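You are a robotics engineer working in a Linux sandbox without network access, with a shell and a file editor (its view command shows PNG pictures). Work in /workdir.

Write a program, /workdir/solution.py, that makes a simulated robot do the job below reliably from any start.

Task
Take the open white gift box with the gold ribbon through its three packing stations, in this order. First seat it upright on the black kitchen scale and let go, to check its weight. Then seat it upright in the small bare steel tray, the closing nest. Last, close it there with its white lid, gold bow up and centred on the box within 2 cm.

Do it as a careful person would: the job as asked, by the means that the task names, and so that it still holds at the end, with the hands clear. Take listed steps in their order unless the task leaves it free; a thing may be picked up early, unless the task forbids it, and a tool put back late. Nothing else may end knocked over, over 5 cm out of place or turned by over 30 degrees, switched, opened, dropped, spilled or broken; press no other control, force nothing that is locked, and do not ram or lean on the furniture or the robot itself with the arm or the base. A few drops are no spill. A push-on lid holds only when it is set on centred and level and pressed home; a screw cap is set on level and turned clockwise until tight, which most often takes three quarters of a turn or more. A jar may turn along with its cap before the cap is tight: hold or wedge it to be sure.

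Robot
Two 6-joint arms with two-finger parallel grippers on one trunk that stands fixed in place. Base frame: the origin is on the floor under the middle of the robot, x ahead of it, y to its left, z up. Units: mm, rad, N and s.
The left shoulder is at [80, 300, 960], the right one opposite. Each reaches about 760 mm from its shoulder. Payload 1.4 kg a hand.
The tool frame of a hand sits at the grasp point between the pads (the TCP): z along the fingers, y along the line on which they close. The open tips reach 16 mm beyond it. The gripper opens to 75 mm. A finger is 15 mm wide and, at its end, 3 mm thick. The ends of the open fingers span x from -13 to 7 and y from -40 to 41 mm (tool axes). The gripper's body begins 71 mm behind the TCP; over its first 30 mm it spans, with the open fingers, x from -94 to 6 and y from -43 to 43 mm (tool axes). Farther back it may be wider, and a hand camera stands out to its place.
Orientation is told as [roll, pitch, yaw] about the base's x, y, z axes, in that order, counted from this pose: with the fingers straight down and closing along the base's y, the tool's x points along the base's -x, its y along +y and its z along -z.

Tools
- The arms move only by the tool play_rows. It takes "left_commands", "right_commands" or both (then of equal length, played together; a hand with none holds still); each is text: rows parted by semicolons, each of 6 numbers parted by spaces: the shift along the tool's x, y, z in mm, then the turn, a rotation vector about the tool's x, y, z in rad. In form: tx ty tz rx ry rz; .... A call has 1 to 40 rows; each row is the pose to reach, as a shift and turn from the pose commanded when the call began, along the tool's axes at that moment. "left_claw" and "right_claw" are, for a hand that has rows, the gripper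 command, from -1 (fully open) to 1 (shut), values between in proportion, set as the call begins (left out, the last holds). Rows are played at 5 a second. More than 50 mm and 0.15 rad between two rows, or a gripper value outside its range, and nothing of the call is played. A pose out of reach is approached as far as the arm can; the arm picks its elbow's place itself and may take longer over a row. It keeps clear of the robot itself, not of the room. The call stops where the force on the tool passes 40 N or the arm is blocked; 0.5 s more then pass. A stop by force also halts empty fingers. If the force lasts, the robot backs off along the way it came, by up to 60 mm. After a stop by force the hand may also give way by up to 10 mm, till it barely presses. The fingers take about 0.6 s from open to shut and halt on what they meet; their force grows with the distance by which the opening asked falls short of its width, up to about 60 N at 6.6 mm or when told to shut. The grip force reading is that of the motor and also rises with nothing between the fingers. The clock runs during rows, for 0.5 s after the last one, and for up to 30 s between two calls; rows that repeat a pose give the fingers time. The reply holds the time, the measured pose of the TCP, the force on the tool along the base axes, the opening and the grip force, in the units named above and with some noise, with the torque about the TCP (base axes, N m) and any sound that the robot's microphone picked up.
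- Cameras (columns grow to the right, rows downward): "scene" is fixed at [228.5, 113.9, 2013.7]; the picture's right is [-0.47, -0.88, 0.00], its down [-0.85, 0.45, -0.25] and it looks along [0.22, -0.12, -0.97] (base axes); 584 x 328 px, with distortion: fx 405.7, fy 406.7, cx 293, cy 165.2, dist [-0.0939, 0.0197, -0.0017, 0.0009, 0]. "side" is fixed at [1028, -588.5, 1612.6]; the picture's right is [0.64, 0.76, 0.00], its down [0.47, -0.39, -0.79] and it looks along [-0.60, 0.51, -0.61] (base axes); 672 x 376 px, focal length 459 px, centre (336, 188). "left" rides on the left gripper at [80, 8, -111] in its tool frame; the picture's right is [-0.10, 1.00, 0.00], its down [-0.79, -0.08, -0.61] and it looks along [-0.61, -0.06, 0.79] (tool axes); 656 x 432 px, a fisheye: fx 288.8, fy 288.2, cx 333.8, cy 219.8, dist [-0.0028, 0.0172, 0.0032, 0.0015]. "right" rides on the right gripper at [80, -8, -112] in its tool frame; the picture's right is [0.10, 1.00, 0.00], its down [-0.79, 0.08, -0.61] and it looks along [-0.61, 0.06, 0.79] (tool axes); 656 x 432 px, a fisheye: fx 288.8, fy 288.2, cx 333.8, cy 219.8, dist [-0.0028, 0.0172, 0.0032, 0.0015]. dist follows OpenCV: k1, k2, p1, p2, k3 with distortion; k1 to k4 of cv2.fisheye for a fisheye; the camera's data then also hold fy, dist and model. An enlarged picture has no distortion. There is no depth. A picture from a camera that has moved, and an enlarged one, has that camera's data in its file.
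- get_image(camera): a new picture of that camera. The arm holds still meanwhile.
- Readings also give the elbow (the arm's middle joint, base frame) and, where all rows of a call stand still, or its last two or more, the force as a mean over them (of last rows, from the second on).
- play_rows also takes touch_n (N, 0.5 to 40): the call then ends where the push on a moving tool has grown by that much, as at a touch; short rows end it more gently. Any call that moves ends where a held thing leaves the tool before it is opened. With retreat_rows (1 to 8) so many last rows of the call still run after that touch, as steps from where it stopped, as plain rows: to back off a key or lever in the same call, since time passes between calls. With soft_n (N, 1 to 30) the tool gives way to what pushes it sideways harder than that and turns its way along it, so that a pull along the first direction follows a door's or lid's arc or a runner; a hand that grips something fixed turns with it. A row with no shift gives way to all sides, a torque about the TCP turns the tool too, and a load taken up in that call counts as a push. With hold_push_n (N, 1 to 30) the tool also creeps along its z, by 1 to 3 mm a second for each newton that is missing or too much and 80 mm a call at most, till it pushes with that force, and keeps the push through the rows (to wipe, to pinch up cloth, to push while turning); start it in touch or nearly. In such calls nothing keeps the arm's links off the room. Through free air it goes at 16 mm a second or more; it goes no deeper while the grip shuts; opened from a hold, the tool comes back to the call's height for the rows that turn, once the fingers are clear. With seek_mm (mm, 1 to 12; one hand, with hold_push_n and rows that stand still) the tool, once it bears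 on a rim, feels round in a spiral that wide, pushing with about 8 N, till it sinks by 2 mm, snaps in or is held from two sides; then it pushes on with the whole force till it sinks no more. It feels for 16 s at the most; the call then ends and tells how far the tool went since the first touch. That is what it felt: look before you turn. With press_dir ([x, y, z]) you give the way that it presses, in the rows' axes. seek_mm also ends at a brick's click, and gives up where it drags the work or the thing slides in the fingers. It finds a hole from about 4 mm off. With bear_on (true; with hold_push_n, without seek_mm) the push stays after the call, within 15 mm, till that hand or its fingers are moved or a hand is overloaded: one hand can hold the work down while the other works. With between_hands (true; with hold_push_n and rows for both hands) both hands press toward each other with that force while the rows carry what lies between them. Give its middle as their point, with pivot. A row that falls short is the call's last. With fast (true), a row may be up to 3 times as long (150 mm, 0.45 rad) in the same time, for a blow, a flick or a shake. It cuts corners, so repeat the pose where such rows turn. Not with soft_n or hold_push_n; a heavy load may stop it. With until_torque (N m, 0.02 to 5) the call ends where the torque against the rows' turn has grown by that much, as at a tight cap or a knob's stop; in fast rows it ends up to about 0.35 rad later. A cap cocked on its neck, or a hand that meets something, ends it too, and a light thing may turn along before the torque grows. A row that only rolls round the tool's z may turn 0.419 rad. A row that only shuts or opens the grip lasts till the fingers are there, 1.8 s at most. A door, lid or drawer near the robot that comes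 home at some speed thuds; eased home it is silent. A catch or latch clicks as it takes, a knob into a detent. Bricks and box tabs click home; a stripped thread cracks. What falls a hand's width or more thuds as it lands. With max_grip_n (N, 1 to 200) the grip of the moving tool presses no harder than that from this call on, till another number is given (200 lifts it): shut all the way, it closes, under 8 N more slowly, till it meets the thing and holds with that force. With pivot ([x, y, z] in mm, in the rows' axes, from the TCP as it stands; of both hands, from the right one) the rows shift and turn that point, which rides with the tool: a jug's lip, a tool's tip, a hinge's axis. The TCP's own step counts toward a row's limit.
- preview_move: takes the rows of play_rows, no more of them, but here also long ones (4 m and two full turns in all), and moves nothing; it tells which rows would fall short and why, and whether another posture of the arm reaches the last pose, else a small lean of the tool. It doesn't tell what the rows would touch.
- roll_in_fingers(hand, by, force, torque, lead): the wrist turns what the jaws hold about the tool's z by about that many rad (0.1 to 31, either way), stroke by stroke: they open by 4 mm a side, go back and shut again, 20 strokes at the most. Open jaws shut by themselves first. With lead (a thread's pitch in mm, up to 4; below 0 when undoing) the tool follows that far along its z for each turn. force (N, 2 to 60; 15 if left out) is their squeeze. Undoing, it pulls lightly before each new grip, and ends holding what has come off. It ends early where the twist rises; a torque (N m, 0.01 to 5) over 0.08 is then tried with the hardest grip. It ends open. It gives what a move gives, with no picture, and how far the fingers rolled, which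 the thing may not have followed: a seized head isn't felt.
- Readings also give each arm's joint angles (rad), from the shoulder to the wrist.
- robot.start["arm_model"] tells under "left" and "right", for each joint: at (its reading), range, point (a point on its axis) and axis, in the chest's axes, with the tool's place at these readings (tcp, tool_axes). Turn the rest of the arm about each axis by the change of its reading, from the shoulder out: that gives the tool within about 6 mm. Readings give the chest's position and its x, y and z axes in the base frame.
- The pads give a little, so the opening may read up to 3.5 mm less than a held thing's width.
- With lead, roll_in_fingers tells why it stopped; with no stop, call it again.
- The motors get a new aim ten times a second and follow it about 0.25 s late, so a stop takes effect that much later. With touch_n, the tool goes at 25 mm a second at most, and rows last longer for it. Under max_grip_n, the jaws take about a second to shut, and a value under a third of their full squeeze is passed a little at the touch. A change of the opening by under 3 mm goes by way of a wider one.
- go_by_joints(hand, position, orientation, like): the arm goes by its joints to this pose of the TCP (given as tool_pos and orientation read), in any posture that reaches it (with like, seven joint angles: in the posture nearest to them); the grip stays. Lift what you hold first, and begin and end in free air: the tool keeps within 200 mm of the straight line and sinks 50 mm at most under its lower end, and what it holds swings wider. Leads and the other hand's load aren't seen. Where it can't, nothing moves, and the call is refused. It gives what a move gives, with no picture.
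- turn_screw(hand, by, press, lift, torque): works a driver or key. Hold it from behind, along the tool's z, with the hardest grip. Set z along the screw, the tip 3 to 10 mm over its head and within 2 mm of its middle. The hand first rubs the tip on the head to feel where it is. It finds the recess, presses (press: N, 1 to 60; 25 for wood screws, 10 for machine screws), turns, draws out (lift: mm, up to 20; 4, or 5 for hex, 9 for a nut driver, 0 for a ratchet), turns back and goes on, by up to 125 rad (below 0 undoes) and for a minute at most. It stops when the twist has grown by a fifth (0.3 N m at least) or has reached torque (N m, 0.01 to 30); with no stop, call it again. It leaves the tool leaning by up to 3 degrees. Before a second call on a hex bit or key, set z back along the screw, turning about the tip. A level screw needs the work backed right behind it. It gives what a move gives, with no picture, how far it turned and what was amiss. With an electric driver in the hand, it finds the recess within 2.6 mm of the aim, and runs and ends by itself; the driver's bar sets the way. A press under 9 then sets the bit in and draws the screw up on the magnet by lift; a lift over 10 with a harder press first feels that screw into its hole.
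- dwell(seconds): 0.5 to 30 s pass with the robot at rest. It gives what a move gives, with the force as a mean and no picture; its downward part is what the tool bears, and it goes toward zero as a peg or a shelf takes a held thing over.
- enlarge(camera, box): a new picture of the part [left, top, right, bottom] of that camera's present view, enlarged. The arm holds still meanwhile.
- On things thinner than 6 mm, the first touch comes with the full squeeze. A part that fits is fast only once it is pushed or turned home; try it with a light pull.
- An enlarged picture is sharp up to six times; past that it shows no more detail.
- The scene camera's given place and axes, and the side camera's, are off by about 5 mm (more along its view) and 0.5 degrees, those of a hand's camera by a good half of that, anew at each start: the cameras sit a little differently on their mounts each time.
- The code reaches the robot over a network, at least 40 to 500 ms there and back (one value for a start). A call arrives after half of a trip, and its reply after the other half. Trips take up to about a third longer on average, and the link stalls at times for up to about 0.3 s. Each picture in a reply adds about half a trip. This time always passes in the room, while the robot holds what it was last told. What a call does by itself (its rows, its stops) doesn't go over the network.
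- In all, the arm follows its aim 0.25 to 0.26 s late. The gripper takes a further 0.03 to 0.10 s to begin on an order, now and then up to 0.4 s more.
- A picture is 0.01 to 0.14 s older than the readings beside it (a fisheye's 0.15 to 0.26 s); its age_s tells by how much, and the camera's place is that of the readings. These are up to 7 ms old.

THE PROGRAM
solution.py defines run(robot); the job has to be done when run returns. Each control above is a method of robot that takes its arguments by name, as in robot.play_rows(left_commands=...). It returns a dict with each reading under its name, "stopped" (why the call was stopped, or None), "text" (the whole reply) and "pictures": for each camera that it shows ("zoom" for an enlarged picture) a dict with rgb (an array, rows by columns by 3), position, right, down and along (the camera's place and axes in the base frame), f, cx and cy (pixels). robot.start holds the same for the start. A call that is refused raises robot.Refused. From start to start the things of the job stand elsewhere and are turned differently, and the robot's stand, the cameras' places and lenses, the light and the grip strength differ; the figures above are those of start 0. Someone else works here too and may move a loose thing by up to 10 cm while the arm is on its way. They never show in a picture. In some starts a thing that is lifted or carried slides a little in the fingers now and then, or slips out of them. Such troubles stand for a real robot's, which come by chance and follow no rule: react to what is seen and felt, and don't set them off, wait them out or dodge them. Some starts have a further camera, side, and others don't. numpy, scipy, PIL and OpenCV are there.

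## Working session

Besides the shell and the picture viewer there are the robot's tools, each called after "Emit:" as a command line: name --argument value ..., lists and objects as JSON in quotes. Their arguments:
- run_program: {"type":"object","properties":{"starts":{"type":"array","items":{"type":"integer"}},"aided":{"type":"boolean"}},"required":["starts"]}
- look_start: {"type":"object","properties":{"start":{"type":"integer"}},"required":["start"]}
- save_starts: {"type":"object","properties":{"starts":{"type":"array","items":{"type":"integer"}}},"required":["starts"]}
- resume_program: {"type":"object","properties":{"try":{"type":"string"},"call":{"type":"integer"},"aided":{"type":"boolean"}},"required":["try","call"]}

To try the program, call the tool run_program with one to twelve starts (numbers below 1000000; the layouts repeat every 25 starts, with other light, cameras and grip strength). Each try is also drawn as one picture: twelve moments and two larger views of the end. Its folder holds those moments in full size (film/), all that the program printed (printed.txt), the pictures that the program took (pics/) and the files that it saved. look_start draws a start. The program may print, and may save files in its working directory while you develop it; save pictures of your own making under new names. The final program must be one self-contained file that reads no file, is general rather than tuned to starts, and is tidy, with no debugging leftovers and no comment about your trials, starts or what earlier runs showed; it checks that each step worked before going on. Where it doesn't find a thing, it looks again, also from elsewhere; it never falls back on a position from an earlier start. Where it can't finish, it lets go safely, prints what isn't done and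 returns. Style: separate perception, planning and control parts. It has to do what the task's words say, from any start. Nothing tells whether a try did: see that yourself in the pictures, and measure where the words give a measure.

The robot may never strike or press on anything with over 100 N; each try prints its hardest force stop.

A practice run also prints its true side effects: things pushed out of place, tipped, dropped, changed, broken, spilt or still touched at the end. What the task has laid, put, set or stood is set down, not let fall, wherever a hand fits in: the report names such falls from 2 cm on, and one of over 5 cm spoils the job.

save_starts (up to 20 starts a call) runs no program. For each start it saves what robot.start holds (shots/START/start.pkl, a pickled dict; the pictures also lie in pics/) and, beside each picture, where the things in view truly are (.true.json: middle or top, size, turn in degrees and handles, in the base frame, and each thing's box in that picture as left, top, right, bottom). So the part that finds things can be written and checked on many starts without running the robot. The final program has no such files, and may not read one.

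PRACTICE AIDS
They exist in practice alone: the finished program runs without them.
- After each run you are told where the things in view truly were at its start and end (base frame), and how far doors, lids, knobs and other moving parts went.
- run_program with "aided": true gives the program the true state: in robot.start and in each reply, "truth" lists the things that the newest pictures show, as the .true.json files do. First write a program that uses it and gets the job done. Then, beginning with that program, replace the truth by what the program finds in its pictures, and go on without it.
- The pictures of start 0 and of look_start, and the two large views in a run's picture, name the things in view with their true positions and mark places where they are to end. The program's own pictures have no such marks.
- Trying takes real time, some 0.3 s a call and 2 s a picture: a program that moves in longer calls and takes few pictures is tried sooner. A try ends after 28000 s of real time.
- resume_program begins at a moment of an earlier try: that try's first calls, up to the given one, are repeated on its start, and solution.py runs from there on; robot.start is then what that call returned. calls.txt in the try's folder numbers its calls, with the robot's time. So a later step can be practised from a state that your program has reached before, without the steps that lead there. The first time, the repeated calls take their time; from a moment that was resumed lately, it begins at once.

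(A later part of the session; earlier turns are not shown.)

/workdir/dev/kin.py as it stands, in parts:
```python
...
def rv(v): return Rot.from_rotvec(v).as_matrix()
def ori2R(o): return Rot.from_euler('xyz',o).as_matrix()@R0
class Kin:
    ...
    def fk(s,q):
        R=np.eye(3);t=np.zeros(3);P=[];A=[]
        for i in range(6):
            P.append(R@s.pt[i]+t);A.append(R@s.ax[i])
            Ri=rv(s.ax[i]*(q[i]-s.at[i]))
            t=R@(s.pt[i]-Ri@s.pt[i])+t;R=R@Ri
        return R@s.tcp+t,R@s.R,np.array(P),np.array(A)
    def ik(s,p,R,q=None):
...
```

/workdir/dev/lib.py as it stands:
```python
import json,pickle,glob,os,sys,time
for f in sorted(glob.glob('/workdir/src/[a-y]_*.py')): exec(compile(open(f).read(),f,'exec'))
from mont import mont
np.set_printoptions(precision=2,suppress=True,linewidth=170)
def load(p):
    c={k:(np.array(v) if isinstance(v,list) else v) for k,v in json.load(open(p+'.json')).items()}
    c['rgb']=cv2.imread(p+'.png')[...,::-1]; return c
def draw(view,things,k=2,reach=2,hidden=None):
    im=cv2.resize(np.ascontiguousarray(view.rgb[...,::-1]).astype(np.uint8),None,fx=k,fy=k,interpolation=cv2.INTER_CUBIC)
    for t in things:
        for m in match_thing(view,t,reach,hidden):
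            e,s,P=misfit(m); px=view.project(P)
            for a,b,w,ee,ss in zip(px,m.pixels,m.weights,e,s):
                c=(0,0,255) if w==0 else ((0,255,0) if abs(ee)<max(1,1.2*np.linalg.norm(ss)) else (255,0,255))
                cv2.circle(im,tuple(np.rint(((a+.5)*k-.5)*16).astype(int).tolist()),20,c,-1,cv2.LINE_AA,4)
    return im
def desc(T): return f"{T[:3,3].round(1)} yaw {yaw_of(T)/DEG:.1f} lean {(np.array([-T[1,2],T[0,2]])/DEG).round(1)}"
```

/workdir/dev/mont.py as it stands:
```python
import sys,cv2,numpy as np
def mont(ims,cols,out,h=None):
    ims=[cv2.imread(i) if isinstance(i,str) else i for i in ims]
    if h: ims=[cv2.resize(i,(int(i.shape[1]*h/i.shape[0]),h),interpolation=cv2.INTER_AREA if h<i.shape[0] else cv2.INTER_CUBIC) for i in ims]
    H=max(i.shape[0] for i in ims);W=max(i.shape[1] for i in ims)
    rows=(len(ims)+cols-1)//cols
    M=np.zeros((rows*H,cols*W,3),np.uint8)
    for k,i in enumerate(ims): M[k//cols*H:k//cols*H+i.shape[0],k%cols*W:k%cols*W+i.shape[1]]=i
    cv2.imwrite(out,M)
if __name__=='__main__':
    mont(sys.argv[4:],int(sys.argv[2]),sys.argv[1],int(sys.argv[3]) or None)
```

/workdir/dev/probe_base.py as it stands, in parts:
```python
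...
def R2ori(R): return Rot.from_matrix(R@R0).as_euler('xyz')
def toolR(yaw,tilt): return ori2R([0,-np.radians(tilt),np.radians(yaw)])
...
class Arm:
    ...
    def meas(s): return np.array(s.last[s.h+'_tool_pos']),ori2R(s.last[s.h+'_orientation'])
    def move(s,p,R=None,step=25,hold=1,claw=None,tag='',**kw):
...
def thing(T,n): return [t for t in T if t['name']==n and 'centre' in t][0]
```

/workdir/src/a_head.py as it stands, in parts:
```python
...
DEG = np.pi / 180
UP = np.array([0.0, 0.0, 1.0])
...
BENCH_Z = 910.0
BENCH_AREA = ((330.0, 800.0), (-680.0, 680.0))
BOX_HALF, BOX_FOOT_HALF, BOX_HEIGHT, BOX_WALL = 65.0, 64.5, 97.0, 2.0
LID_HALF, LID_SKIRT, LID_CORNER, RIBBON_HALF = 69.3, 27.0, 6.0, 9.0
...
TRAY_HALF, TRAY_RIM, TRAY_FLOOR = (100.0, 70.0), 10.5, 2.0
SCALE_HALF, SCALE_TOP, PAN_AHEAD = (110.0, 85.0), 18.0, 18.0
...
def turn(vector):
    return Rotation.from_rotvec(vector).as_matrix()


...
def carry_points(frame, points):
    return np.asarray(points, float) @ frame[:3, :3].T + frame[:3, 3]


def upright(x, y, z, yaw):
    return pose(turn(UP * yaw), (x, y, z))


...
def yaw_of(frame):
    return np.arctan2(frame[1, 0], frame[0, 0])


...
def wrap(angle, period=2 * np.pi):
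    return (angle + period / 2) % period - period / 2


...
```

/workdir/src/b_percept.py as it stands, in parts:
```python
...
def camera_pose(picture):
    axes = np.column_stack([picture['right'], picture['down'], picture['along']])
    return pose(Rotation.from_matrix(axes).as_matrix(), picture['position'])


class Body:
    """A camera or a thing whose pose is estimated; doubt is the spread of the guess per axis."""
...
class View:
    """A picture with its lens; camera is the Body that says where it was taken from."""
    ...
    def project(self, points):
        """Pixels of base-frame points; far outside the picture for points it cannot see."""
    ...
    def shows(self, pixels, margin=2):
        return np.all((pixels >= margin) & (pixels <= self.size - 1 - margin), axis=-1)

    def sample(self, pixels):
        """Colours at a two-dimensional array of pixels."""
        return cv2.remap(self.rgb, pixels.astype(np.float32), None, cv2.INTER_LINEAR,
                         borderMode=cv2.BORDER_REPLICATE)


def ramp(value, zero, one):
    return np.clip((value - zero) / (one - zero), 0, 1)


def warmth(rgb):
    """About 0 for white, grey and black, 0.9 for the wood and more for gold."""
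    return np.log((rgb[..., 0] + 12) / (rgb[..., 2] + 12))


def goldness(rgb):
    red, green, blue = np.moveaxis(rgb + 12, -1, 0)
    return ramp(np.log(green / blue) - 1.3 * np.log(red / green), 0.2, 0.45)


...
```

View /workdir/v/m.png

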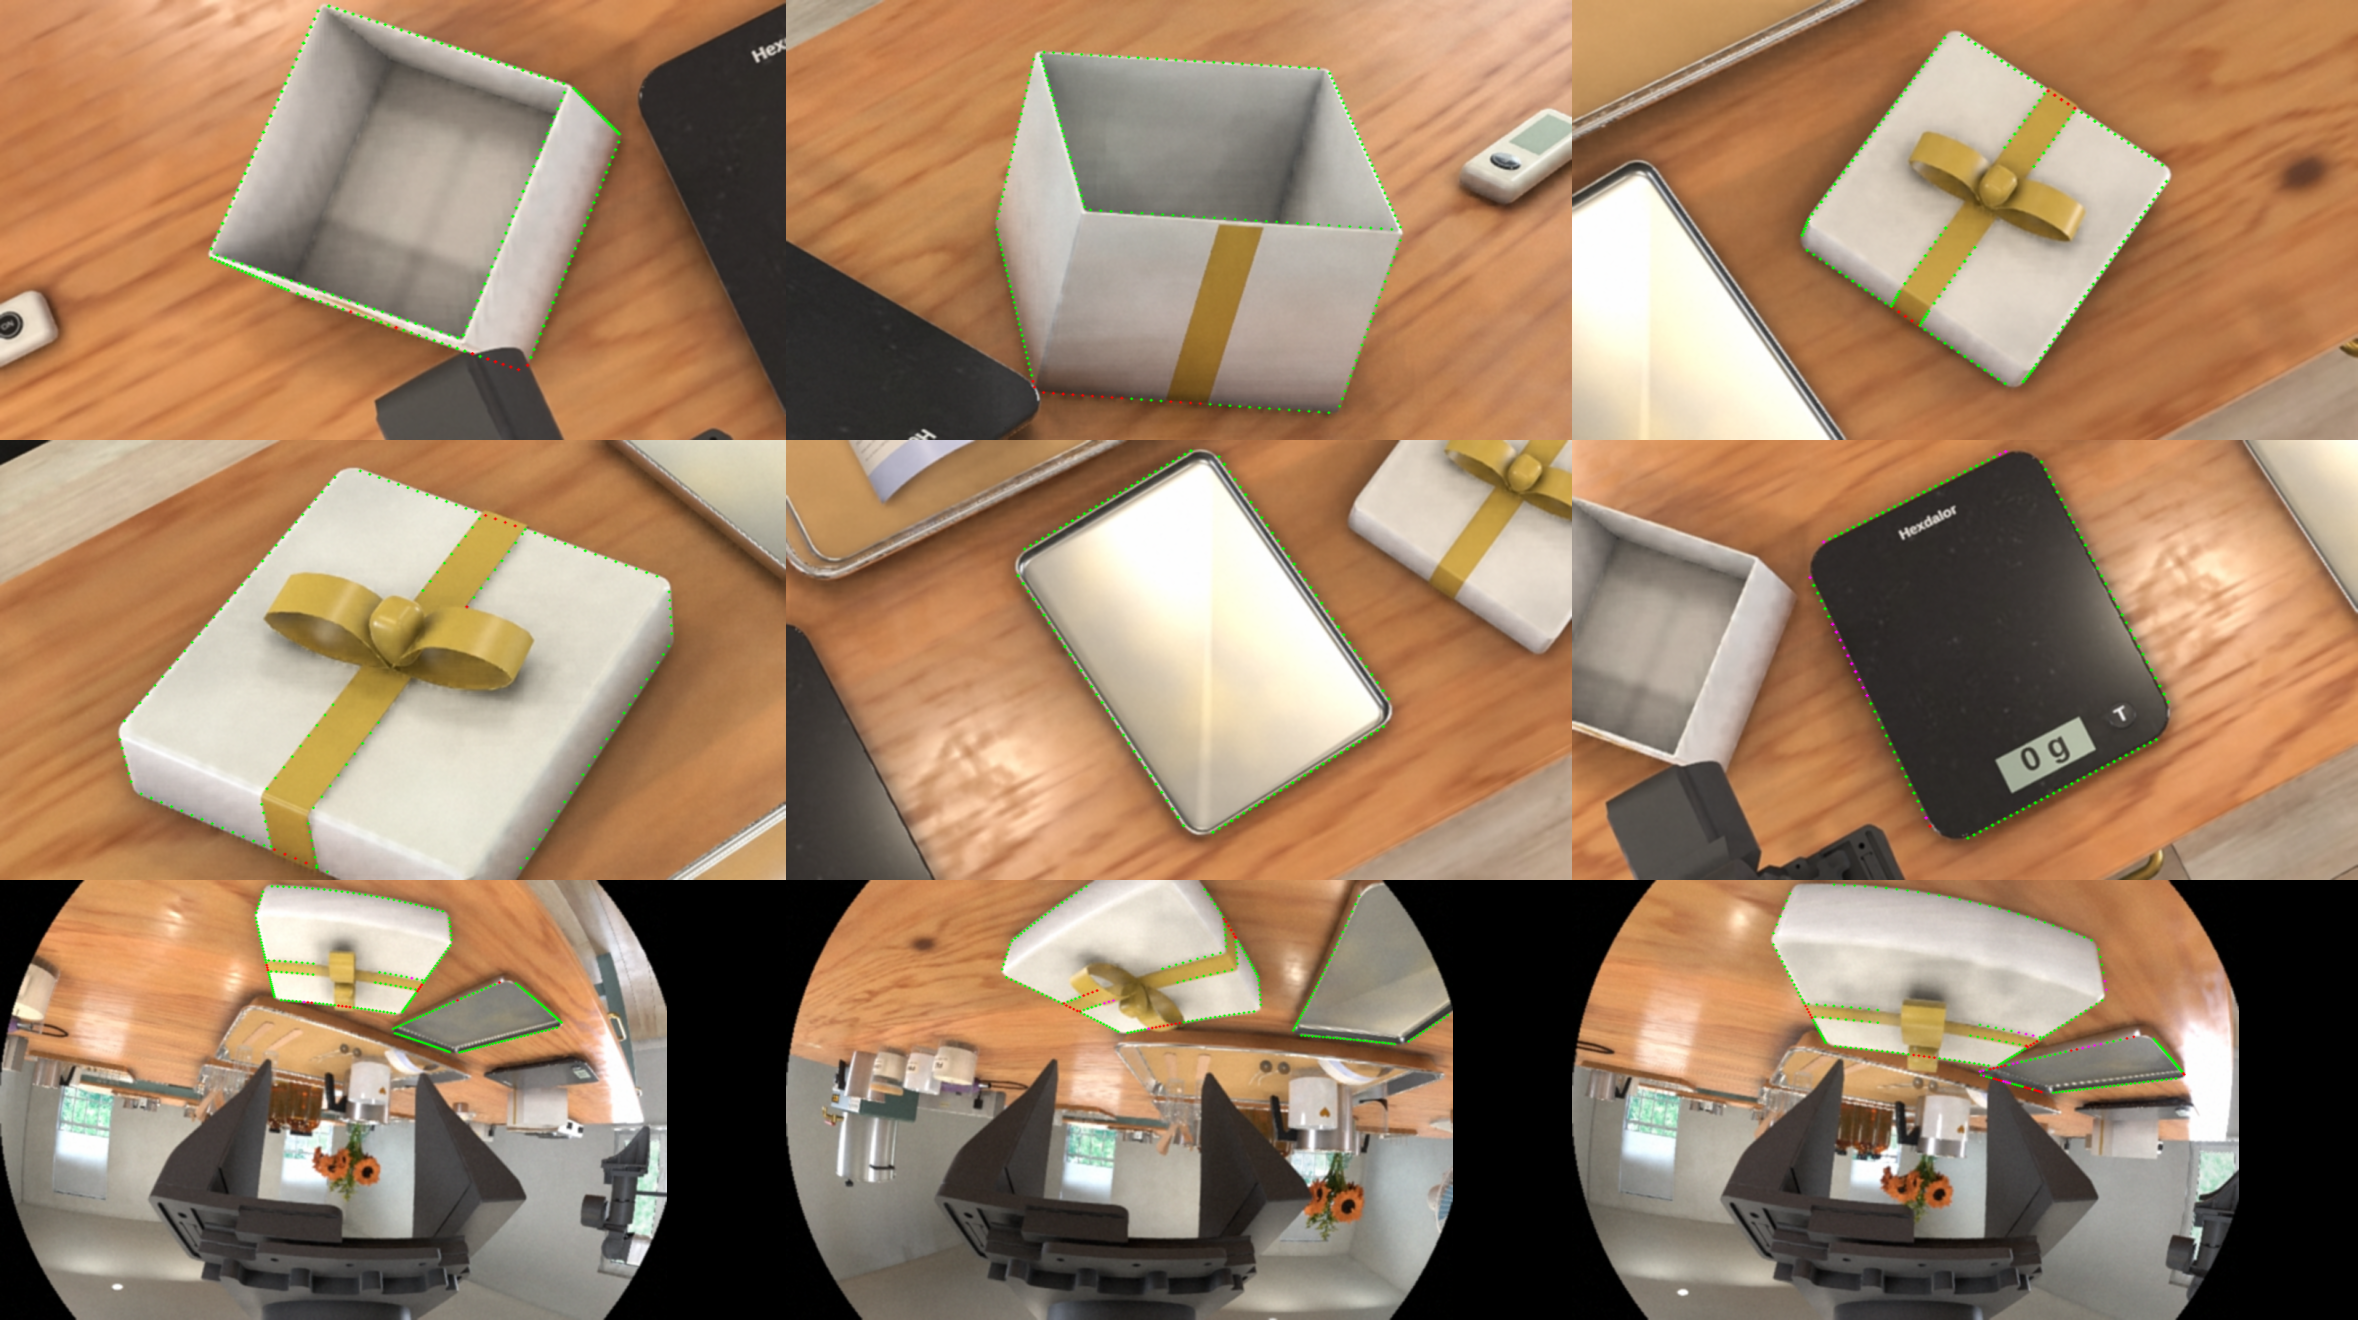

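```bash
cd /workdir; sed -i 's/^LID_HALF, LID_SKIRT, LID_CORNER, RIBBON_HALF = .*/LID_HALF, LID_SKIRT, LID_CORNER, RIBBON_HALF = 69.5, 27.4, 6.0, 9.0/; s/^TRAY_HALF, TRAY_RIM, TRAY_FLOOR = .*/TRAY_HALF, TRAY_RIM, TRAY_FLOOR = (99.7, 69.8), 10.5, 2.0/; s/^SCALE_HALF, SCALE_TOP, PAN_AHEAD = .*/SCALE_HALF, SCALE_TOP, PAN_AHEAD = (109.6, 84.4), 18.0, 18.0/; s/^BOX_HALF, BOX_FOOT_HALF, BOX_HEIGHT, BOX_WALL = .*/BOX_HALF, BOX_FOOT_HALF, BOX_HEIGHT, BOX_WALL = 65.2, 64.5, 97.0, 2.6/' src/a_head.py
cat > src/c_find.py <<'E'

# ================================================================ perception: finding things

# half and height give the top outline; period is the turn after which the outline repeats.
Kind = namedtuple('Kind', 'edges half height period')
KINDS = {
    'box': Kind(box_edges, (BOX_HALF - 1, BOX_HALF - 1), BOX_HEIGHT, 90 * DEG),
    'lid': Kind(lid_edges, (LID_HALF, LID_HALF), LID_SKIRT, 90 * DEG),
    'tray': Kind(tray_edges, (TRAY_HALF[0] - 2, TRAY_HALF[1] - 2), TRAY_RIM, 180 * DEG),
    'scale': Kind(scale_edges, SCALE_HALF, SCALE_TOP, 180 * DEG),
}
MAP_STEP = 3.0


def plan_view(view, z):
    """The picture redrawn on the level plane z over the bench: colours and the cells' places."""
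    (x0, x1), (y0, y1) = BENCH_AREA
    x, y = np.meshgrid(np.arange(x0 - 60, x1 + 60, MAP_STEP), np.arange(y0 - 60, y1 + 60, MAP_STEP))
    places = np.dstack([x, y, np.full_like(x, z)])
    pixels = view.project(places)
    return view.sample(pixels), places, view.shows(pixels)


def surface_looks(rgb, shown):
    """Maps of how well each cell suits the top of each kind, judged against the bench's wood."""
    wood = np.median(rgb[shown & (warmth(rgb) > 0.45)], axis=0)
    neutral = ramp(warmth(rgb) / warmth(wood), 0.65, 0.4) * shown
    level = rgb[..., 0] / wood[0]
    gold = goldness(rgb) * shown
    return {'box': neutral * ramp(level, 0.3, 0.45) * ramp(level, 1.3, 1.1) - 5 * gold,
            'lid': neutral * ramp(level, 0.6, 0.85) + gold,
            'tray': neutral * ramp(level, 0.45, 0.7) - 5 * gold,
            'scale': neutral * (0.3 + 0.7 * ramp(level, 0.75, 0.5)),
            'gold': gold}


def gather(image, mask):
    """The image's mean under the mask, with the mask centred on each cell in turn."""
    return cv2.filter2D(image.astype(np.float32), -1, (mask / mask.sum()).astype(np.float32))


def candidates(view, name, floor_z=BENCH_Z, count=3):
    """The likeliest upright poses of a thing in an overview, with scores from 0 to 1."""
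    kind = KINDS[name]
    rgb, places, shown = plan_view(view, floor_z + kind.height)
    looks = surface_looks(rgb, shown)
    slope_y, slope_x = np.gradient(rgb[..., 0 if name == 'scale' else 2])
    dx, dy = np.meshgrid(*[np.arange(-47, 48) * MAP_STEP] * 2)
    best, best_yaw = np.zeros(shown.shape), np.zeros(shown.shape)
    for yaw in np.arange(0, kind.period, 4 * DEG):
        axes = turn(UP * yaw)[:2, :2].T
        local = [ax * dx + ay * dy for ax, ay in axes]
        sides = []
        for k, (ax, ay) in enumerate(axes):
            edge = ramp(np.abs(ax * slope_x + ay * slope_y) - np.abs(ay * slope_x - ax * slope_y), 2, 9)
            span = np.abs(local[1 - k]) < kind.half[1 - k] - 8
            sides += [gather(edge, span & (np.abs(local[k] - sign * kind.half[k]) < 3))
                      for sign in (-1, 1)]
        top = (np.abs(local[0]) < kind.half[0] - 6) & (np.abs(local[1]) < kind.half[1] - 6)
        score = (0.7 * np.mean(sides, axis=0) + 0.3 * np.min(sides, axis=0)) \
            * np.clip(gather(looks[name], top), 0, 1)
        best_yaw[score > best] = yaw
        best = np.maximum(best, score)
    if name == 'lid':
        best *= ramp(gather(looks['gold'], np.hypot(dx, dy) < 30), 0.05, 0.25)
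    for axis, (low, high) in enumerate(BENCH_AREA):
        best *= (places[..., axis] > low) & (places[..., axis] < high)
    found = []
    for _ in range(count):
        cell = np.unravel_index(best.argmax(), best.shape)
        found.append((best[cell], upright(*places[cell][:2], floor_z, best_yaw[cell])))
        best *= np.linalg.norm(places - places[cell], axis=2) > 40
    return found


def patch(view, frame, centre, half):
    """Colours on a small level rectangle of a thing."""
    x, y = np.meshgrid(np.linspace(-1, 1, 9) * half[0], np.linspace(-1, 1, 9) * half[1])
    return view.sample(view.project(carry_points(frame, np.dstack([x, y, 0 * x]) + centre)))


def settle_symmetry(view, name, frame):
    """Turn a pose so that the lid's ribbon runs along y, and the scale's display lies at -x."""
    def ribbon(option):
        return sum(goldness(patch(view, option, (0, y, LID_SKIRT), (5, 6))).mean() for y in (-60, 60))

    def display(option):
        return patch(view, option, (-82, 0, SCALE_TOP), (9, 25))[..., 1].mean() \
            - patch(view, option, (-55, 0, SCALE_TOP), (9, 25))[..., 1].mean()

    mark = {'lid': ribbon, 'scale': display}.get(name)
    if mark is None:
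        return frame
    return max(frame, frame @ upright(0, 0, 0, KINDS[name].period), key=mark)

E
cat > dev/t2.py <<'E'
from lib import *
TN={'box':'gift box','lid':'box lid','tray':'drip tray','scale':'kitchen scale pan'}
def truth(s):
    T={}
    for f in glob.glob(f'shots/{s}/pics/*.true.json'):
        for t in json.load(open(f))['things']:
            if t['name']=='drip tray' and 'top' in t and 'drip tray' in T: continue
            T[t['name']]=t
    return T
if __name__=='__main__':
  S=[int(a) for a in sys.argv[1:]] or sorted(int(os.path.basename(p)) for p in glob.glob('shots/*') if os.path.exists(p+'/start.pkl'))
  for s in S:
    d=pickle.load(open(f'shots/{s}/start.pkl','rb')); T=truth(s); p=d['pictures']['scene']
    v=View(p,Body(camera_pose(p))); out=[];t0=time.time()
    for n in KINDS:
        c=candidates(v,n); b=Body(c[0][1],(10,10,0),(0,0,5*DEG),KINDS[n].edges); sup=fit([(v,b)],8)[0]
        F=settle_symmetry(v,n,b.pose); t=T[TN[n]]; tc=np.array(t.get('centre',t.get('top')))[:2]-([18,0] if n=='scale' else 0)
        ty=t['yaw']+(90 if n=='scale' else 0); per={'box':90,'lid':180,'tray':180,'scale':360}[n]
        e=np.linalg.norm(F[:2,3]-tc); ey=wrap(yaw_of(F)/DEG-ty,per)
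        out.append(f"{n} {c[0][0]:.2f}/{c[1][0]:.2f} s{sup:.2f} {e:3.0f} {ey:3.0f}"+(' BAD' if e>30 or abs(ey)>4 else ''))
    print(s,' | '.join(out),f'{time.time()-t0:.1f}s')
E
python3 dev/t2.py
```

```text
0 box 0.87/0.46 s0.83  18   0 | lid 0.76/0.18 s0.96  20   0 | tray 0.98/0.35 s0.90  19   0 | scale 0.94/0.28 s1.00  18  -0 4.1s
1 box 0.79/0.48 s0.95   5  -0 | lid 0.45/0.08 s0.59   8  -1 | tray 0.99/0.29 s1.00   8  -1 | scale 0.81/0.31 s0.86   8  -0 4.0s
2 box 0.81/0.44 s0.94  20  -1 | lid 0.84/0.11 s0.76  18  -0 | tray 0.74/0.47 s1.00  22  -0 | scale 0.95/0.28 s1.00  21  -0 4.0s
3 box 0.67/0.40 s0.88   2   1 | lid 0.84/0.08 s0.95   6   1 | tray 0.97/0.33 s0.77   6   0 | scale 0.69/0.46 s0.84   3   0 3.9s
4 box 0.63/0.39 s0.79   3   0 | lid 0.77/0.13 s0.96   8  -0 | tray 0.99/0.53 s0.77   5  -0 | scale 0.94/0.35 s1.00   3  -0 4.0s
5 box 0.64/0.47 s0.89  19  -0 | lid 0.66/0.02 s0.78  20   0 | tray 0.99/0.35 s1.00  18  -0 | scale 0.96/0.28 s1.00  19  -0 3.8s
6 box 0.74/0.45 s0.78   2   0 | lid 0.57/0.03 s0.43   1   1 | tray 0.85/0.36 s1.00   2   0 | scale 0.96/0.31 s1.00   3   0 3.8s
8 box 0.83/0.46 s0.94   6  -1 | lid 0.80/0.14 s0.89   1  -0 | tray 0.95/0.42 s1.00   4  -0 | scale 0.96/0.31 s1.00   5  -0 3.8s
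9 box 0.75/0.30 s0.68   4   1 | lid 0.76/0.05 s0.49   7  -0 | tray 1.00/0.31 s1.00   6   0 | scale 0.94/0.33 s1.00   5  -0 3.8s
10 box 0.74/0.25 s0.97  18  -1 | lid 0.77/0.08 s0.78  11  -1 | tray 0.86/0.34 s0.99  12  -1 | scale 0.64/0.27 s0.84  14  -1 3.9s
11 box 0.81/0.33 s0.92   4   0 | lid 0.54/0.01 s0.69   8  -1 | tray 0.97/0.37 s1.00   4  -1 | scale 0.69/0.25 s0.94   4  -0 3.8s
12 box 0.80/0.51 s0.94   6   1 | lid 0.87/0.15 s0.89   5   1 | tray 0.95/0.31 s1.00   4   0 | scale 0.93/0.32 s0.99   6   1 3.9s
13 box 0.79/0.53 s0.94   7  -1 | lid 0.74/0.07 s0.97   9   0 | tray 0.92/0.32 s0.94   7  -0 | scale 0.95/0.30 s1.00   8   0 3.8s
14 box 0.80/0.22 s0.96   7  -0 | lid 0.83/0.17 s0.91   9  -1 | tray 0.95/0.30 s1.00   7  -1 | scale 0.95/0.33 s1.00   8  -1 3.8s
15 box 0.85/0.39 s0.96  11   0 | lid 0.83/0.08 s0.69  10   0 | tray 0.78/0.33 s1.00  10   0 | scale 0.96/0.31 s1.00  10   0 3.9s
16 box 0.89/0.35 s0.80   2   0 | lid 0.30/0.01 s0.94   1  -1 | tray 0.93/0.34 s1.00   4   0 | scale 0.91/0.28 s1.00   0   0 3.8s
17 box 0.72/0.31 s0.81   3   1 | lid 0.82/0.09 s0.84   6   0 | tray 0.98/0.39 s1.00   2   1 | scale 0.96/0.30 s1.00   1   1 3.8s
18 box 0.72/0.52 s0.69  18   1 | lid 0.80/0.09 s0.71  20   0 | tray 0.86/0.50 s1.00  16   1 | scale 0.80/0.28 s0.85  18   0 3.8s
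19 box 0.84/0.33 s0.99  16   0 | lid 0.82/0.04 s0.80   8  -0 | tray 0.97/0.32 s1.00  12  -1 | scale 0.96/0.32 s1.00  13  -0 3.9s
20 box 0.67/0.50 s0.92   6  -0 | lid 0.82/0.10 s0.74   4  -0 | tray 0.97/0.45 s1.00   5   0 | scale 0.95/0.33 s1.00   5  -0 4.0s
21 box 0.88/0.47 s0.94   5   1 | lid 0.73/0.03 s0.74   6  -0 | tray 0.97/0.34 s1.00   4   0 | scale 0.63/0.40 s0.88   5   0 4.1s
22 box 0.55/0.42 s0.89   6   1 | lid 0.84/0.06 s0.78   3  -0 | tray 0.91/0.56 s0.91   3  -0 | scale 0.95/0.29 s1.00   5   0 4.1s
23 box 0.43/0.41 s0.68   8  -1 | lid 0.72/0.07 s0.94   8  -0 | tray 0.89/0.29 s0.95   7   0 | scale 0.96/0.31 s1.00   8  -0 4.1s
24 box 0.57/0.49 s0.84   6   0 | lid 0.16/0.00 s0.71   6   0 | tray 0.98/0.47 s1.00   5   0 | scale 0.95/0.30 s1.00   4   1 4.0s
25 box 0.80/0.37 s0.97   4  -1 | lid 0.89/0.18 s1.00   2   0 | tray 0.99/0.38 s1.00   3   0 | scale 0.97/0.32 s1.00   3   0 3.9s
26 box 0.75/0.23 s0.94   7  -0 | lid 0.52/0.04 s0.44  11  -1 | tray 0.88/0.34 s0.93  11  -0 | scale 0.95/0.30 s1.00   9  -0 4.0s
27 box 0.75/0.61 s0.84  18  -1 | lid 0.84/0.15 s0.78  14   0 | tray 0.88/0.70 s1.00  12   0 | scale 0.92/0.45 s0.95  15   0 4.0s
28 box 0.78/0.56 s0.49   5   0 | lid 0.23/0.00 s0.78   7   2 | tray 0.97/0.30 s0.99   9  -0 | scale 0.95/0.41 s1.00   8   0 3.9s
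29 box 0.80/0.44 s0.87   5  -1 | lid 0.72/0.13 s0.91   6  -0 | tray 0.98/0.36 s1.00   5   0 | scale 0.91/0.38 s0.97   5  -0 4.0s
30 box 0.79/0.56 s0.94  16  -0 | lid 0.86/0.09 s0.80  17   0 | tray 0.96/0.64 s1.00  18  -1 | scale 0.95/0.30 s1.00  16  -0 3.8s
31 box 0.81/0.47 s0.91   5  -1 | lid 0.75/0.03 s0.78   1  -0 | tray 0.96/0.38 s1.00   2  -0 | scale 0.95/0.31 s1.00   3  -0 3.9s
33 box 0.80/0.24 s0.94   5   1 | lid 0.65/0.02 s0.62   7  -0 | tray 0.98/0.31 s1.00   4  -0 | scale 0.94/0.31 s1.00   5  -0 4.2s
34 box 0.80/0.38 s0.81   3   1 | lid 0.91/0.21 s0.76   2  -0 | tray 0.92/0.36 s0.97   2   1 | scale 0.96/0.31 s1.00   3   0 4.2s
35 box 0.78/0.48 s0.94   8  -1 | lid 0.72/0.05 s0.75  13  -1 | tray 0.98/0.43 s1.00  10  -1 | scale 0.95/0.37 s1.00   8  -1 4.1s
36 box 0.75/0.39 s0.92   5  -0 | lid 0.86/0.13 s0.75   9  -0 | tray 0.93/0.42 s0.91   9  -1 | scale 0.94/0.30 s1.00   8  -0 4.0s
37 box 0.82/0.53 s0.89  14   0 | lid 0.45/0.02 s0.62  15   0 | tray 0.98/0.41 s1.00  14  -0 | scale 0.95/0.35 s1.00  14  -0 4.1s
38 box 0.86/0.52 s0.94   1  -0 | lid 0.82/0.14 s0.96   3   0 | tray 0.99/0.33 s1.00   2  -0 | scale 0.95/0.29 s1.00   1   0 4.0s
39 box 0.62/0.48 s0.85  15   1 | lid 0.82/0.03 s0.99  17  -0 | tray 0.99/0.37 s1.00  17  -0 | scale 0.96/0.35 s1.00  15   0 4.0s
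```

```bash
cd /workdir; cat > dev/t3.py <<'E'
from kin import *
import re
np.set_printoptions(precision=1,suppress=True,linewidth=170)
d=pickle.load(open('shots/0/start.pkl','rb'))
LOG=pickle.load(open('runs/005_start0/log.pkl','rb'))
lines=[l for l in open('runs/005_start0/printed.txt') if ' cmd ' in l]
prev={}
for (tag,L),l in zip(LOG,lines):
    h=l.split()[1]; K=Kin(d,h)
    m=re.search(r'cmd \[(.*?)\] err \[(.*?)\] \[(.*?)\]',l); p,e,w=[np.array(g.split(),float) for g in m.groups()]
    M=ori2R(L[h+'_orientation']); R=rv(-np.radians(w))@M
    q=np.array(L[h+'_joint angles'])[[0,1,3,4,5,6]]
    qc,_=K.ik(p,R,q); qm,_=K.ik(np.array(L[h+'_tool_pos']),M,q)
    print(tag,h,'dcmd',(qc-prev.get(h,qc))*1000,'lag',(qc-qm)*1000,'fkerr',(qm-q)*1000); prev[h]=qc
E
python3 dev/t3.py
```

```text
up right dcmd [0. 0. 0. 0. 0. 0.] lag [-3.  -0.6  1.2 -5.  -6.8 -5. ] fkerr [ 0.2  1.7 -2.8  2.1  0.8  0.5]
pre right dcmd [ 366.6  405.9 -142.6 -321.1   56.1  105.8] lag [  2.5  10.6 -14.7   2.5   2.7  -3.2] fkerr [ 0.3 -0.7  0.5 -0.4  0.4 -0.5]
pre right dcmd [  96.2   87.4   90.2 -222.5   55.6   90.2] lag [ 3.3 13.3 -4.5  5.8  3.4 -2.2] fkerr [-0.3 -1.  -0.5 -1.2  1.4 -0.3]
pre right dcmd [ 361.9 -227.6   59.6   65.5  781.4  868.7] lag [ 6.3 -4.8 -9.9  7.  11.4  8.9] fkerr [-0.5  0.5  0.4  1.1 -2.3 -0.7]
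pre right dcmd [ -55.3  132.9   55.7 -199.6  -37.5  -42.1] lag [ -1.2   6.6   9.7 -12.7  -1.5  -2.6] fkerr [-1.3  2.  -2.5  2.2 -0.9 -0.3]
pre right dcmd [-306.6   97.1  -38.3   54.7 -743.8 -826.5] lag [-4.4  6.7 -4.3  3.5 -7.3 -4.8] fkerr [ 0.4 -1.  -0.9  0.7 -1.  -0.6]
pre right dcmd [ 41.3  66.4  16.1 -99.7  24.8  37.1] lag [  5.5   8.7  11.9 -11.8   7.5   7.2] fkerr [-1.2  0.5 -2.   1.3 -0.9  0.5]
up left dcmd [0. 0. 0. 0. 0. 0.] lag [-0.3 -5.4  4.6 -6.6 -3.1 -3. ] fkerr [ 0.9  0.  -2.1  1.5  0.2  1.4]
pre left dcmd [ -14.5  706.2 -849.4  148.7  113.   113.5] lag [ -4.   13.2 -22.7  23.6   4.7   7.5] fkerr [-0.9  0.7 -0.2  0.  -1.5  0.5]
pre left dcmd [ -22.9  145.    82.4 -228.8  -16.3  -16.3] lag [ -7.5   2.5  17.  -11.4  -6.7  -6.9] fkerr [ 0.8  0.3 -2.4  1.2 -1.4 -0.4]
y left dcmd [-4.8  0.4 -0.5 -0.2 -3.4 -3.4] lag [ -5.6   2.   16.4 -12.2  -6.1  -5.8] fkerr [-0.9  3.2 -4.3  1.9  0.6  0. ]
y left dcmd [-4.8  0.6 -0.8 -0.1 -3.3 -3.4] lag [-6.4  3.7  4.4 -7.1 -7.2 -6.9] fkerr [ 1.1  2.  -4.1  2.6  1.4 -0.4]
y left dcmd [-4.8  0.5 -0.7 -0.1 -3.3 -3.3] lag [-5.6  4.3  3.2 -6.5 -7.9 -7.6] fkerr [ 0.5  2.  -3.6  2.9  2.8  1.1]
y left dcmd [-4.8  0.6 -0.8 -0.1 -3.4 -3.4] lag [-4.1  5.9  0.4 -5.2 -6.9 -6.6] fkerr [ 1.2  0.9 -1.5  1.5  1.4  1.6]
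y left dcmd [-4.8  0.5 -0.6 -0.2 -3.4 -3.4] lag [-4.5  6.6 -0.2 -5.2 -5.2 -6.8] fkerr [-0.2  0.8 -1.6  1.4  0.3  0.4]
y left dcmd [ 4.8 -0.5  0.6  0.2  3.3  3.4] lag [-1.7  6.1  0.4 -5.2 -3.9 -3.5] fkerr [ 0.8  0.7 -1.5  1.5  0.3  0.5]
y left dcmd [ 4.8 -0.5  0.7  0.1  3.5  3.5] lag [ 0.3  5.3  1.1 -4.9 -0.9 -0.6] fkerr [-0.4  1.  -1.5  1.3  0.8  1. ]
y left dcmd [ 4.8 -0.4  0.6  0.2  3.3  3.3] lag [ 3.6  5.7  0.3 -3.1  1.9  2.4] fkerr [ 1.1  0.2 -0.1 -0.2  1.3  1.3]
y left dcmd [ 4.8 -0.6  0.9 -0.1  3.4  3.4] lag [ 3.8  4.8  2.6 -5.3  6.9  5.3] fkerr [-1.3  0.5 -1.6  1.8 -2.4 -0.2]
y left dcmd [ 4.8 -0.3  0.3  0.3  3.4  3.4] lag [ 2.9  5.3  0.6 -3.6  7.3  4.8] fkerr [ 1.3 -2.3  0.8  0.4  0.6 -0.2]
z left dcmd [ -0.    4.1 -14.5  10.4  -0.    0. ] lag [  3.2  10.  -15.4   7.5   7.5   4.9] fkerr [ 1.1 -3.   2.2 -1.3  0.4 -0.4]
z left dcmd [  0.    4.4 -15.   10.7   0.   -0. ] lag [  3.2  11.9 -17.5  11.9   7.2   5.3] fkerr [ 1.  -0.5 -1.6  1.   0.8 -0.7]
z left dcmd [  0.    4.6 -15.6  11.    0.2   0.1] lag [  3.7  14.  -12.1  11.6   9.1   6.3] fkerr [ 0.6 -1.   2.4  0.3 -1.  -1.7]
z left dcmd [ -0.    4.6 -15.4  10.7  -0.    0. ] lag [  3.3  11.6 -13.   12.7   8.9   5.8] fkerr [ 1.   1.  -0.2  1.  -0.8 -1.2]
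z left dcmd [ -0.    5.  -16.2  11.2  -0.    0. ] lag [  3.5  10.7 -10.   10.6   9.1   6. ] fkerr [ 0.8 -0.2 -2.4  2.3 -1.  -1.3]
z left dcmd [  0.   -4.7  15.6 -10.8   0.   -0. ] lag [3.4 8.3 1.  4.2 8.8 6.1] fkerr [ 0.9 -2.4  2.2 -2.  -0.8 -1.4]
z left dcmd [ -0.   -4.8  15.9 -11.2  -0.1   0. ] lag [ 2.5  1.5 -0.9 -0.4  7.6  5.7] fkerr [ 1.8 -0.5  1.   0.3  0.4 -1.1]
z left dcmd [ -0.   -4.5  15.3 -10.7  -0.    0. ] lag [ 3.6 -3.2  3.  -4.5  8.8  6.2] fkerr [ 0.7  0.8 -1.6  0.6 -0.9 -1.5]
z left dcmd [ -0.   -4.6  15.4 -10.8  -0.1  -0.1] lag [ 2.7 -6.4 -4.3 -4.1  7.7  5.3] fkerr [-0.5 -0.6 -1.9  1.4  0.2 -0.7]
z left dcmd [ -0.   -4.1  14.7 -10.5  -0.    0. ] lag [ 3.1 -9.2 -1.  -4.6  8.   5.6] fkerr [ 1.1  0.1 -0.5  0.4 -0.1 -1. ]
```

```bash
cd /workdir; cat dev/probe_base.py > solution.py; sed -n '/^def rv/,/^if __name__/p' dev/kin.py | grep -v '^if __name__' >> solution.py; cat >> solution.py <<'E'
def run(robot):
    np.set_printoptions(precision=0,suppress=True,linewidth=170)
    R=Arm(robot,'right'); K=Kin(robot.start,'right'); R.show=lambda tag:None
    R.move(np.r_[R.p[:2],1010])
    p=np.array([520,-200,1120.]); Rr=toolR(10,48)
    R.move([300,-300,1120],toolR(0,40))
    R.last=robot.go_by_joints(hand='right',position=list(p),orientation=list(R2ori(Rr))); R.p,R.R=p,Rr
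    q,_=K.ik(p,Rr)
    def lag(tag):
        qr=np.array(R.last['right_joint angles'])[[0,1,3,4,5,6]]
        print(tag,R.last['time'],(q-qr)*1000,(R.meas()[0]-R.p).round(1).tolist(),R.last['right_contact_force'])
    lag('go')
    for i in range(4): R.last=robot.dwell(seconds=1); lag('dwell')
    for sgn in (1,-1):
        for step in (60,0,0,10,10,5,5,5,5):
            q=q+sgn*step/1000*np.array([1,1,-1,1,1,1]); t,M=K.fk(q)[:2]
            R.move(t,M,step=8,hold=0); lag(f'step{sgn*step}')
    for i in range(3): R.last=robot.dwell(seconds=2); lag('dwell')
    for sgn in (1,-1):
        for step in (4,)*10:
            q=q+sgn*step/1000*np.array([1,1,-1,1,1,1]); t,M=K.fk(q)[:2]
            R.move(t,M,step=8,hold=0); lag(f'step{sgn*step}')
    # contact with the bench
    Rr=toolR(-20,45); R.move([480,-520,1100],Rr); R.move([480,-520,945],Rr,claw=1)
    q,_=K.ik(R.p,Rr); lag('above')
    for i in range(12):
        R.move(R.p-[0,0,4],hold=0); q,_=K.ik(R.p,Rr,q); lag(f'down {R.p[2]} {R.last["stopped"]}')
        if R.last['stopped']: break
    R.move(R.p+[0,0,60]); q,_=K.ik(R.p,Rr,q); lag('up')
    R.move(R.p-[0,0,70],step=4,touch_n=6); lag(f'touch {R.last["stopped"]} {R.meas()[0]}')
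    R.p,R.R=R.meas()
    R.move(R.p+[0,0,40]); q,_=K.ik(R.p,R.R,q); lag('up')
E
```

```text
(no output)
```

Emit:
run_program --starts '[2,5]' --aided true

```text
start 2: the program ran to its end; ended at 70 s after 65 calls; force stops 0; side effects: none; picture: runs/006_start2/film.png
truly, at the start (base frame, mm): gift box middle [484.0, 426.0, 958.0], turned -66.0 degrees; kitchen scale pan top [528.0, 200.0, 928.0], turned -90.0 degrees; drip tray top [472.0, -39.0, 912.0], turned -10.0 degrees; box lid middle [428.0, -243.0, 936.0], turned -65.0 degrees; tool drawer middle [537.0, -530.0, 829.0], slid to 0.0 (shut 0.0, open 300.0); kitchen scale tare button middle [424.0, 145.0, 929.0], slid to -0.0 (shut 0.0, open 2.0)
truly, at the end (base frame, mm): gift box middle [484.0, 426.0, 958.0], turned -66.0 degrees; kitchen scale pan top [528.0, 200.0, 928.0], turned -90.0 degrees; drip tray top [472.0, -39.0, 912.0], turned -10.0 degrees; box lid middle [428.0, -243.0, 936.0], turned -65.0 degrees; tool drawer middle [537.0, -530.0, 829.0], slid to 0.0 (shut 0.0, open 300.0); fig candle middle [680.0, -660.0, 954.0], turned -90.0 degrees; pine candle middle [700.0, -780.0, 954.0], turned -90.0 degrees; stirring stick middle [790.0, -294.0, 914.0], turned -3.0 degrees; stirring stick middle [788.0, -243.0, 914.0], turned -2.0 degrees; lemon candle middle [680.0, -900.0, 954.0], turned -90.0 degrees; wooden lid middle [680.0, -900.0, 1000.0], turned -90.0 degrees; kitchen scale tare button middle [424.0, 145.0, 929.0], slid to -0.0 (shut 0.0, open 2.0)
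truly, parts that move: tool drawer slides from 0 (shut) to 300 (open) mm: 0 at the start, 0 to 0 on the way, 0 at the end; kitchen scale tare button slides from 0 (shut) to 2 (open) mm: -0 at the start, -0 to -0 on the way, -0 at the end
 1.6] [-3.7, -1.8, -3.8]
step4 40.2 [  5.  14. -14.  12.   7.   6.] [-0.8, -1.7, 2.4] [-5.4, -2.9, -4.8]
step4 41.0 [ 5.  7.  1. -2.  6.  1.] [-0.8, -1.1, 3.0] [-0.3, -1.6, -0.5]
step4 41.8 [ 6. 10. -3.  2.  8.  3.] [-0.5, -2.0, 3.5] [-4.0, -1.9, -2.8]
step-4 42.5 [ 3.  6.  1. -2.  6.  1.] [-0.7, -0.8, 2.7] [-3.4, -1.6, -2.6]
step-4 43.3 [ 3.  2.  3. -1.  4. -3.] [0.5, -0.7, 2.0] [5.8, 0.6, 4.7]
step-4 44.1 [ 1. -2.  7. -5.  0. -7.] [0.5, 0.4, 0.8] [-5.0, -1.1, -4.5]
step-4 44.9 [-3. -6. 11. -9. -4. -9.] [0.4, 1.2, 0.2] [-2.0, 0.0, -1.8]
step-4 45.7 [-0. -5. -1. -2. -1. -6.] [0.5, 1.0, -2.8] [1.6, 1.5, 0.3]
step-4 46.4 [-3. -9.  3. -6. -4. -9.] [0.8, 1.5, -3.6] [1.7, 1.0, 0.2]
step-4 47.2 [ -3. -10.   1.  -1.  -2.  -6.] [1.3, 1.4, -4.2] [6.0, 1.6, 4.1]
step-4 48.0 [ -4. -10.   3.  -5.  -3.  -8.] [0.7, 1.5, -4.6] [0.9, 1.0, 0.1]
step-4 49.0 [ -2. -12.   7.  -8.  -2.  -3.] [1.6, 1.0, -4.6] [8.3, 3.3, 6.3]
step-4 49.8 [ -5. -16.  11. -12.  -4.  -7.] [1.2, 1.8, -4.8] [4.2, 1.6, 1.3]
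above 55.3 [ 1. 12.  4. -6. -1. -1.] [0.2, -0.6, 6.7] [-0.2, -0.4, 2.5]
down 941.0 None 56.1 [-1. 13.  3. -5. -1. -1.] [0.1, 0.1, 5.6] [0.2, -0.3, 1.3]
down 937.0 None 56.9 [-1. 13.  0. -5. -1. -1.] [-0.3, 0.3, 5.4] [0.4, -1.0, 1.6]
down 933.0 None 57.6 [-1. 13.  4. -7. -1. -1.] [-0.1, 0.2, 6.1] [0.4, 0.1, 1.8]
down 929.0 None 58.4 [-1. 14.  5. -7. -1. -1.] [0.1, 0.1, 6.8] [-0.1, 0.6, 1.2]
down 925.0 None 59.2 [-1. 12.  3. -7. -1. -1.] [0.1, -0.1, 5.9] [-0.1, -0.5, 2.7]
down 921.0 None 60.0 [ -1.  14.   7. -10.  -1.  -1.] [0.7, -0.4, 7.7] [-0.2, -0.5, 4.1]
down 917.0 None 60.8 [ -2.  19.  16. -21.  -1.  -1.] [1.2, 0.3, 11.3] [-0.9, 0.2, 6.6]
down 913.0 None 61.5 [  1.  27.  21. -31.  -1.  -1.] [0.5, -0.5, 15.3] [2.2, -1.1, 7.9]
down 909.0 None 62.3 [ -1.  35.  21. -34.  -1.  -1.] [0.7, -0.1, 18.9] [-1.2, 0.0, 9.9]
down 905.0 None 63.1 [ -1.  43.  24. -40.  -1.  -1.] [0.9, -0.1, 22.5] [-3.5, 1.9, 11.3]
down 901.0 None 63.9 [ -1.  52.  26. -45.  -1.  -1.] [0.8, -0.2, 26.2] [-5.2, 1.5, 13.0]
down 897.0 None 64.7 [ -1.  61.  27. -51.  -1.  -1.] [1.0, 0.0, 30.0] [-5.0, 2.6, 13.6]
up 66.0 [ -1. -12. -12.   7.  -1.  -1.] [-1.0, 0.6, -8.0] [0.0, -0.7, -1.4]
touch stopped in row 11 (right hand): the force on the tool changed by as much as was asked; the commanded pose now lies on the row's line, as far along as the tool got [ 480. -520.  929.] 68.9 [  1. -24. -91. 122.  -0.  -1.] [-0.3, -0.2, 42.1] [-4.9, 1.7, -1.5]
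up 70.1 [ -2. -20.   2.  -2.  -1.  -0.] [0.3, 0.2, -8.8] [1.5, -1.1, -1.8]

start 5: the program ran to its end; ended at 75 s after 65 calls; force stops 0; side effects: none; picture: runs/006_start5/film.png
truly, at the start (base frame, mm): gift box middle [484.0, 390.0, 958.0], turned -123.0 degrees; kitchen scale pan top [528.0, 200.0, 928.0], turned -90.0 degrees; drip tray top [451.0, -36.0, 912.0], turned -4.0 degrees; box lid middle [523.0, -252.0, 936.0], turned 173.0 degrees; tool drawer middle [537.0, -530.0, 829.0], slid to 0.0 (shut 0.0, open 300.0); kitchen scale tare button middle [424.0, 145.0, 929.0], slid to -0.0 (shut 0.0, open 2.0); kitchen scale middle [510.0, 200.0, 919.0], turned -90.0 degrees
truly, at the end (base frame, mm): gift box middle [484.0, 390.0, 958.0], turned -123.0 degrees; kitchen scale pan top [528.0, 200.0, 928.0], turned -90.0 degrees; drip tray top [451.0, -36.0, 912.0], turned -4.0 degrees; box lid middle [523.0, -252.0, 936.0], turned 173.0 degrees; tool drawer middle [537.0, -530.0, 829.0], slid to 0.0 (shut 0.0, open 300.0); fig candle middle [680.0, -660.0, 954.0], turned -90.0 degrees; pine candle middle [700.0, -780.0, 954.0], turned -90.0 degrees; stirring stick middle [790.0, -294.0, 914.0], turned -3.0 degrees; stirring stick middle [788.0, -243.0, 914.0], turned -2.0 degrees; lemon candle middle [680.0, -900.0, 954.0], turned -90.0 degrees; wooden lid middle [680.0, -900.0, 1000.0], turned -90.0 degrees; kitchen scale tare button middle [424.0, 145.0, 929.0], slid to -0.0 (shut 0.0, open 2.0); kitchen scale middle [510.0, 200.0, 919.0], turned -90.0 degrees
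truly, parts that move: tool drawer slides from 0 (shut) to 300 (open) mm: 0 at the start, 0 to 0 on the way, 0 at the end; kitchen scale tare button slides from 0 (shut) to 2 (open) mm: -0 at the start, -0 to -0 on the way, -0 at the end
, -1.9, 1.4] [0.4, 0.3, 2.7]
step4 43.3 [  5.  13. -11.   5.   6.   6.] [-1.4, -2.1, 2.3] [-1.3, -1.7, -0.9]
step4 44.2 [ 5.  8. -4.  0.  7.  1.] [-0.9, -1.8, 1.7] [-4.5, -2.5, -2.7]
step4 45.0 [4. 5. 1. 1. 7. 5.] [-0.1, -1.5, 2.8] [-4.7, -1.9, -4.6]
step-4 45.9 [ 2.  3.  5. -3.  3.  1.] [-0.3, -0.5, 2.0] [-2.8, 0.0, -1.6]
step-4 46.8 [ 1. -1.  9. -6. -1. -3.] [0.0, -0.0, 1.6] [1.1, 1.3, 1.5]
step-4 47.6 [ -3.  -5.  13. -10.  -3.  -7.] [-0.0, 0.7, 0.6] [-0.1, 0.5, 0.6]
step-4 48.6 [-5. -9.  8. -5. -2. -6.] [0.4, 2.2, -2.0] [-1.9, -1.1, -1.1]
step-4 49.4 [ -6. -10.   7.  -4.  -6.  -8.] [0.9, 2.4, -2.8] [7.4, 2.6, 6.0]
step-4 50.3 [ -6. -14.  11.  -8.  -8. -10.] [1.3, 2.5, -4.0] [3.5, 1.9, 1.4]
step-4 51.1 [ -5. -18.  15. -12.  -7.  -4.] [1.5, 2.0, -4.4] [4.0, 2.0, 1.9]
step-4 52.0 [ -7. -11.   3.  -4. -11.  -8.] [0.4, 1.8, -4.8] [3.9, 2.3, 3.8]
step-4 52.9 [ -6. -10.   2.  -2.  -8.  -5.] [0.6, 2.0, -4.4] [3.9, 2.4, 3.3]
step-4 53.7 [ -6. -14.   6.  -8.  -8.  -7.] [0.9, 2.2, -5.0] [5.6, 2.8, 4.1]
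above 59.5 [-2. 15.  3. -4. -1.  1.] [0.2, 0.7, 6.8] [-0.1, 1.6, 2.2]
down 941.0 None 60.3 [-2. 10.  5. -9. -1.  1.] [0.4, 0.7, 5.8] [0.0, 0.7, 2.0]
down 937.0 None 61.2 [-2. 11.  4. -5. -1.  1.] [0.4, 0.5, 5.5] [0.8, 0.1, 1.9]
down 933.0 None 62.0 [-2. 11.  7. -9. -1.  1.] [0.8, 0.6, 6.0] [0.7, -0.1, 2.4]
down 929.0 None 62.9 [-1. 10.  6. -7. -1.  1.] [0.6, 0.0, 6.0] [0.2, 0.6, 2.3]
down 925.0 None 63.7 [-1. 12.  2. -5. -1.  1.] [0.0, 0.5, 5.3] [0.3, -0.3, 2.1]
down 921.0 None 64.6 [ -2.  15.  10. -13.  -1.   1.] [0.7, 0.5, 8.4] [-0.7, 0.3, 5.0]
down 917.0 None 65.4 [ -2.  20.  16. -25.  -1.   1.] [0.8, 0.4, 12.1] [-1.3, 0.3, 6.9]
down 913.0 None 66.3 [ -2.  28.  20. -31.  -1.   1.] [0.6, 0.7, 15.7] [-0.3, 0.2, 8.2]
down 909.0 None 67.2 [ -1.  36.  24. -41.  -0.   1.] [0.3, 0.3, 19.5] [-2.3, 1.9, 9.1]
down 905.0 None 68.0 [ -1.  43.  28. -47.  -0.   1.] [0.4, 0.4, 23.2] [-4.0, 3.0, 11.6]
down 901.0 None 68.9 [ -1.  53.  25. -46.  -0.   1.] [0.3, 0.3, 27.0] [-6.4, 2.3, 12.8]
down 897.0 None 69.7 [ -1.  62.  28. -54.  -0.   1.] [0.4, 0.4, 30.7] [-6.3, 3.0, 13.6]
up 71.2 [ -1.  -8. -11.   5.  -0.  -1.] [-1.7, 1.9, -8.0] [1.0, 0.5, -1.8]
touch stopped in row 11 (right hand): the force on the tool changed by as much as was asked; the commanded pose now lies on the row's line, as far along as the tool got [ 479. -518.  930.] 74.1 [ -2. -22. -84. 108.  -0.   1.] [-1.0, 1.7, 42.7] [-3.0, 1.2, 0.9]
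up 75.3 [  1. -20.  -2.   7.  -1.   0.] [0.9, -1.2, -8.9] [0.2, -0.5, -2.4]
```

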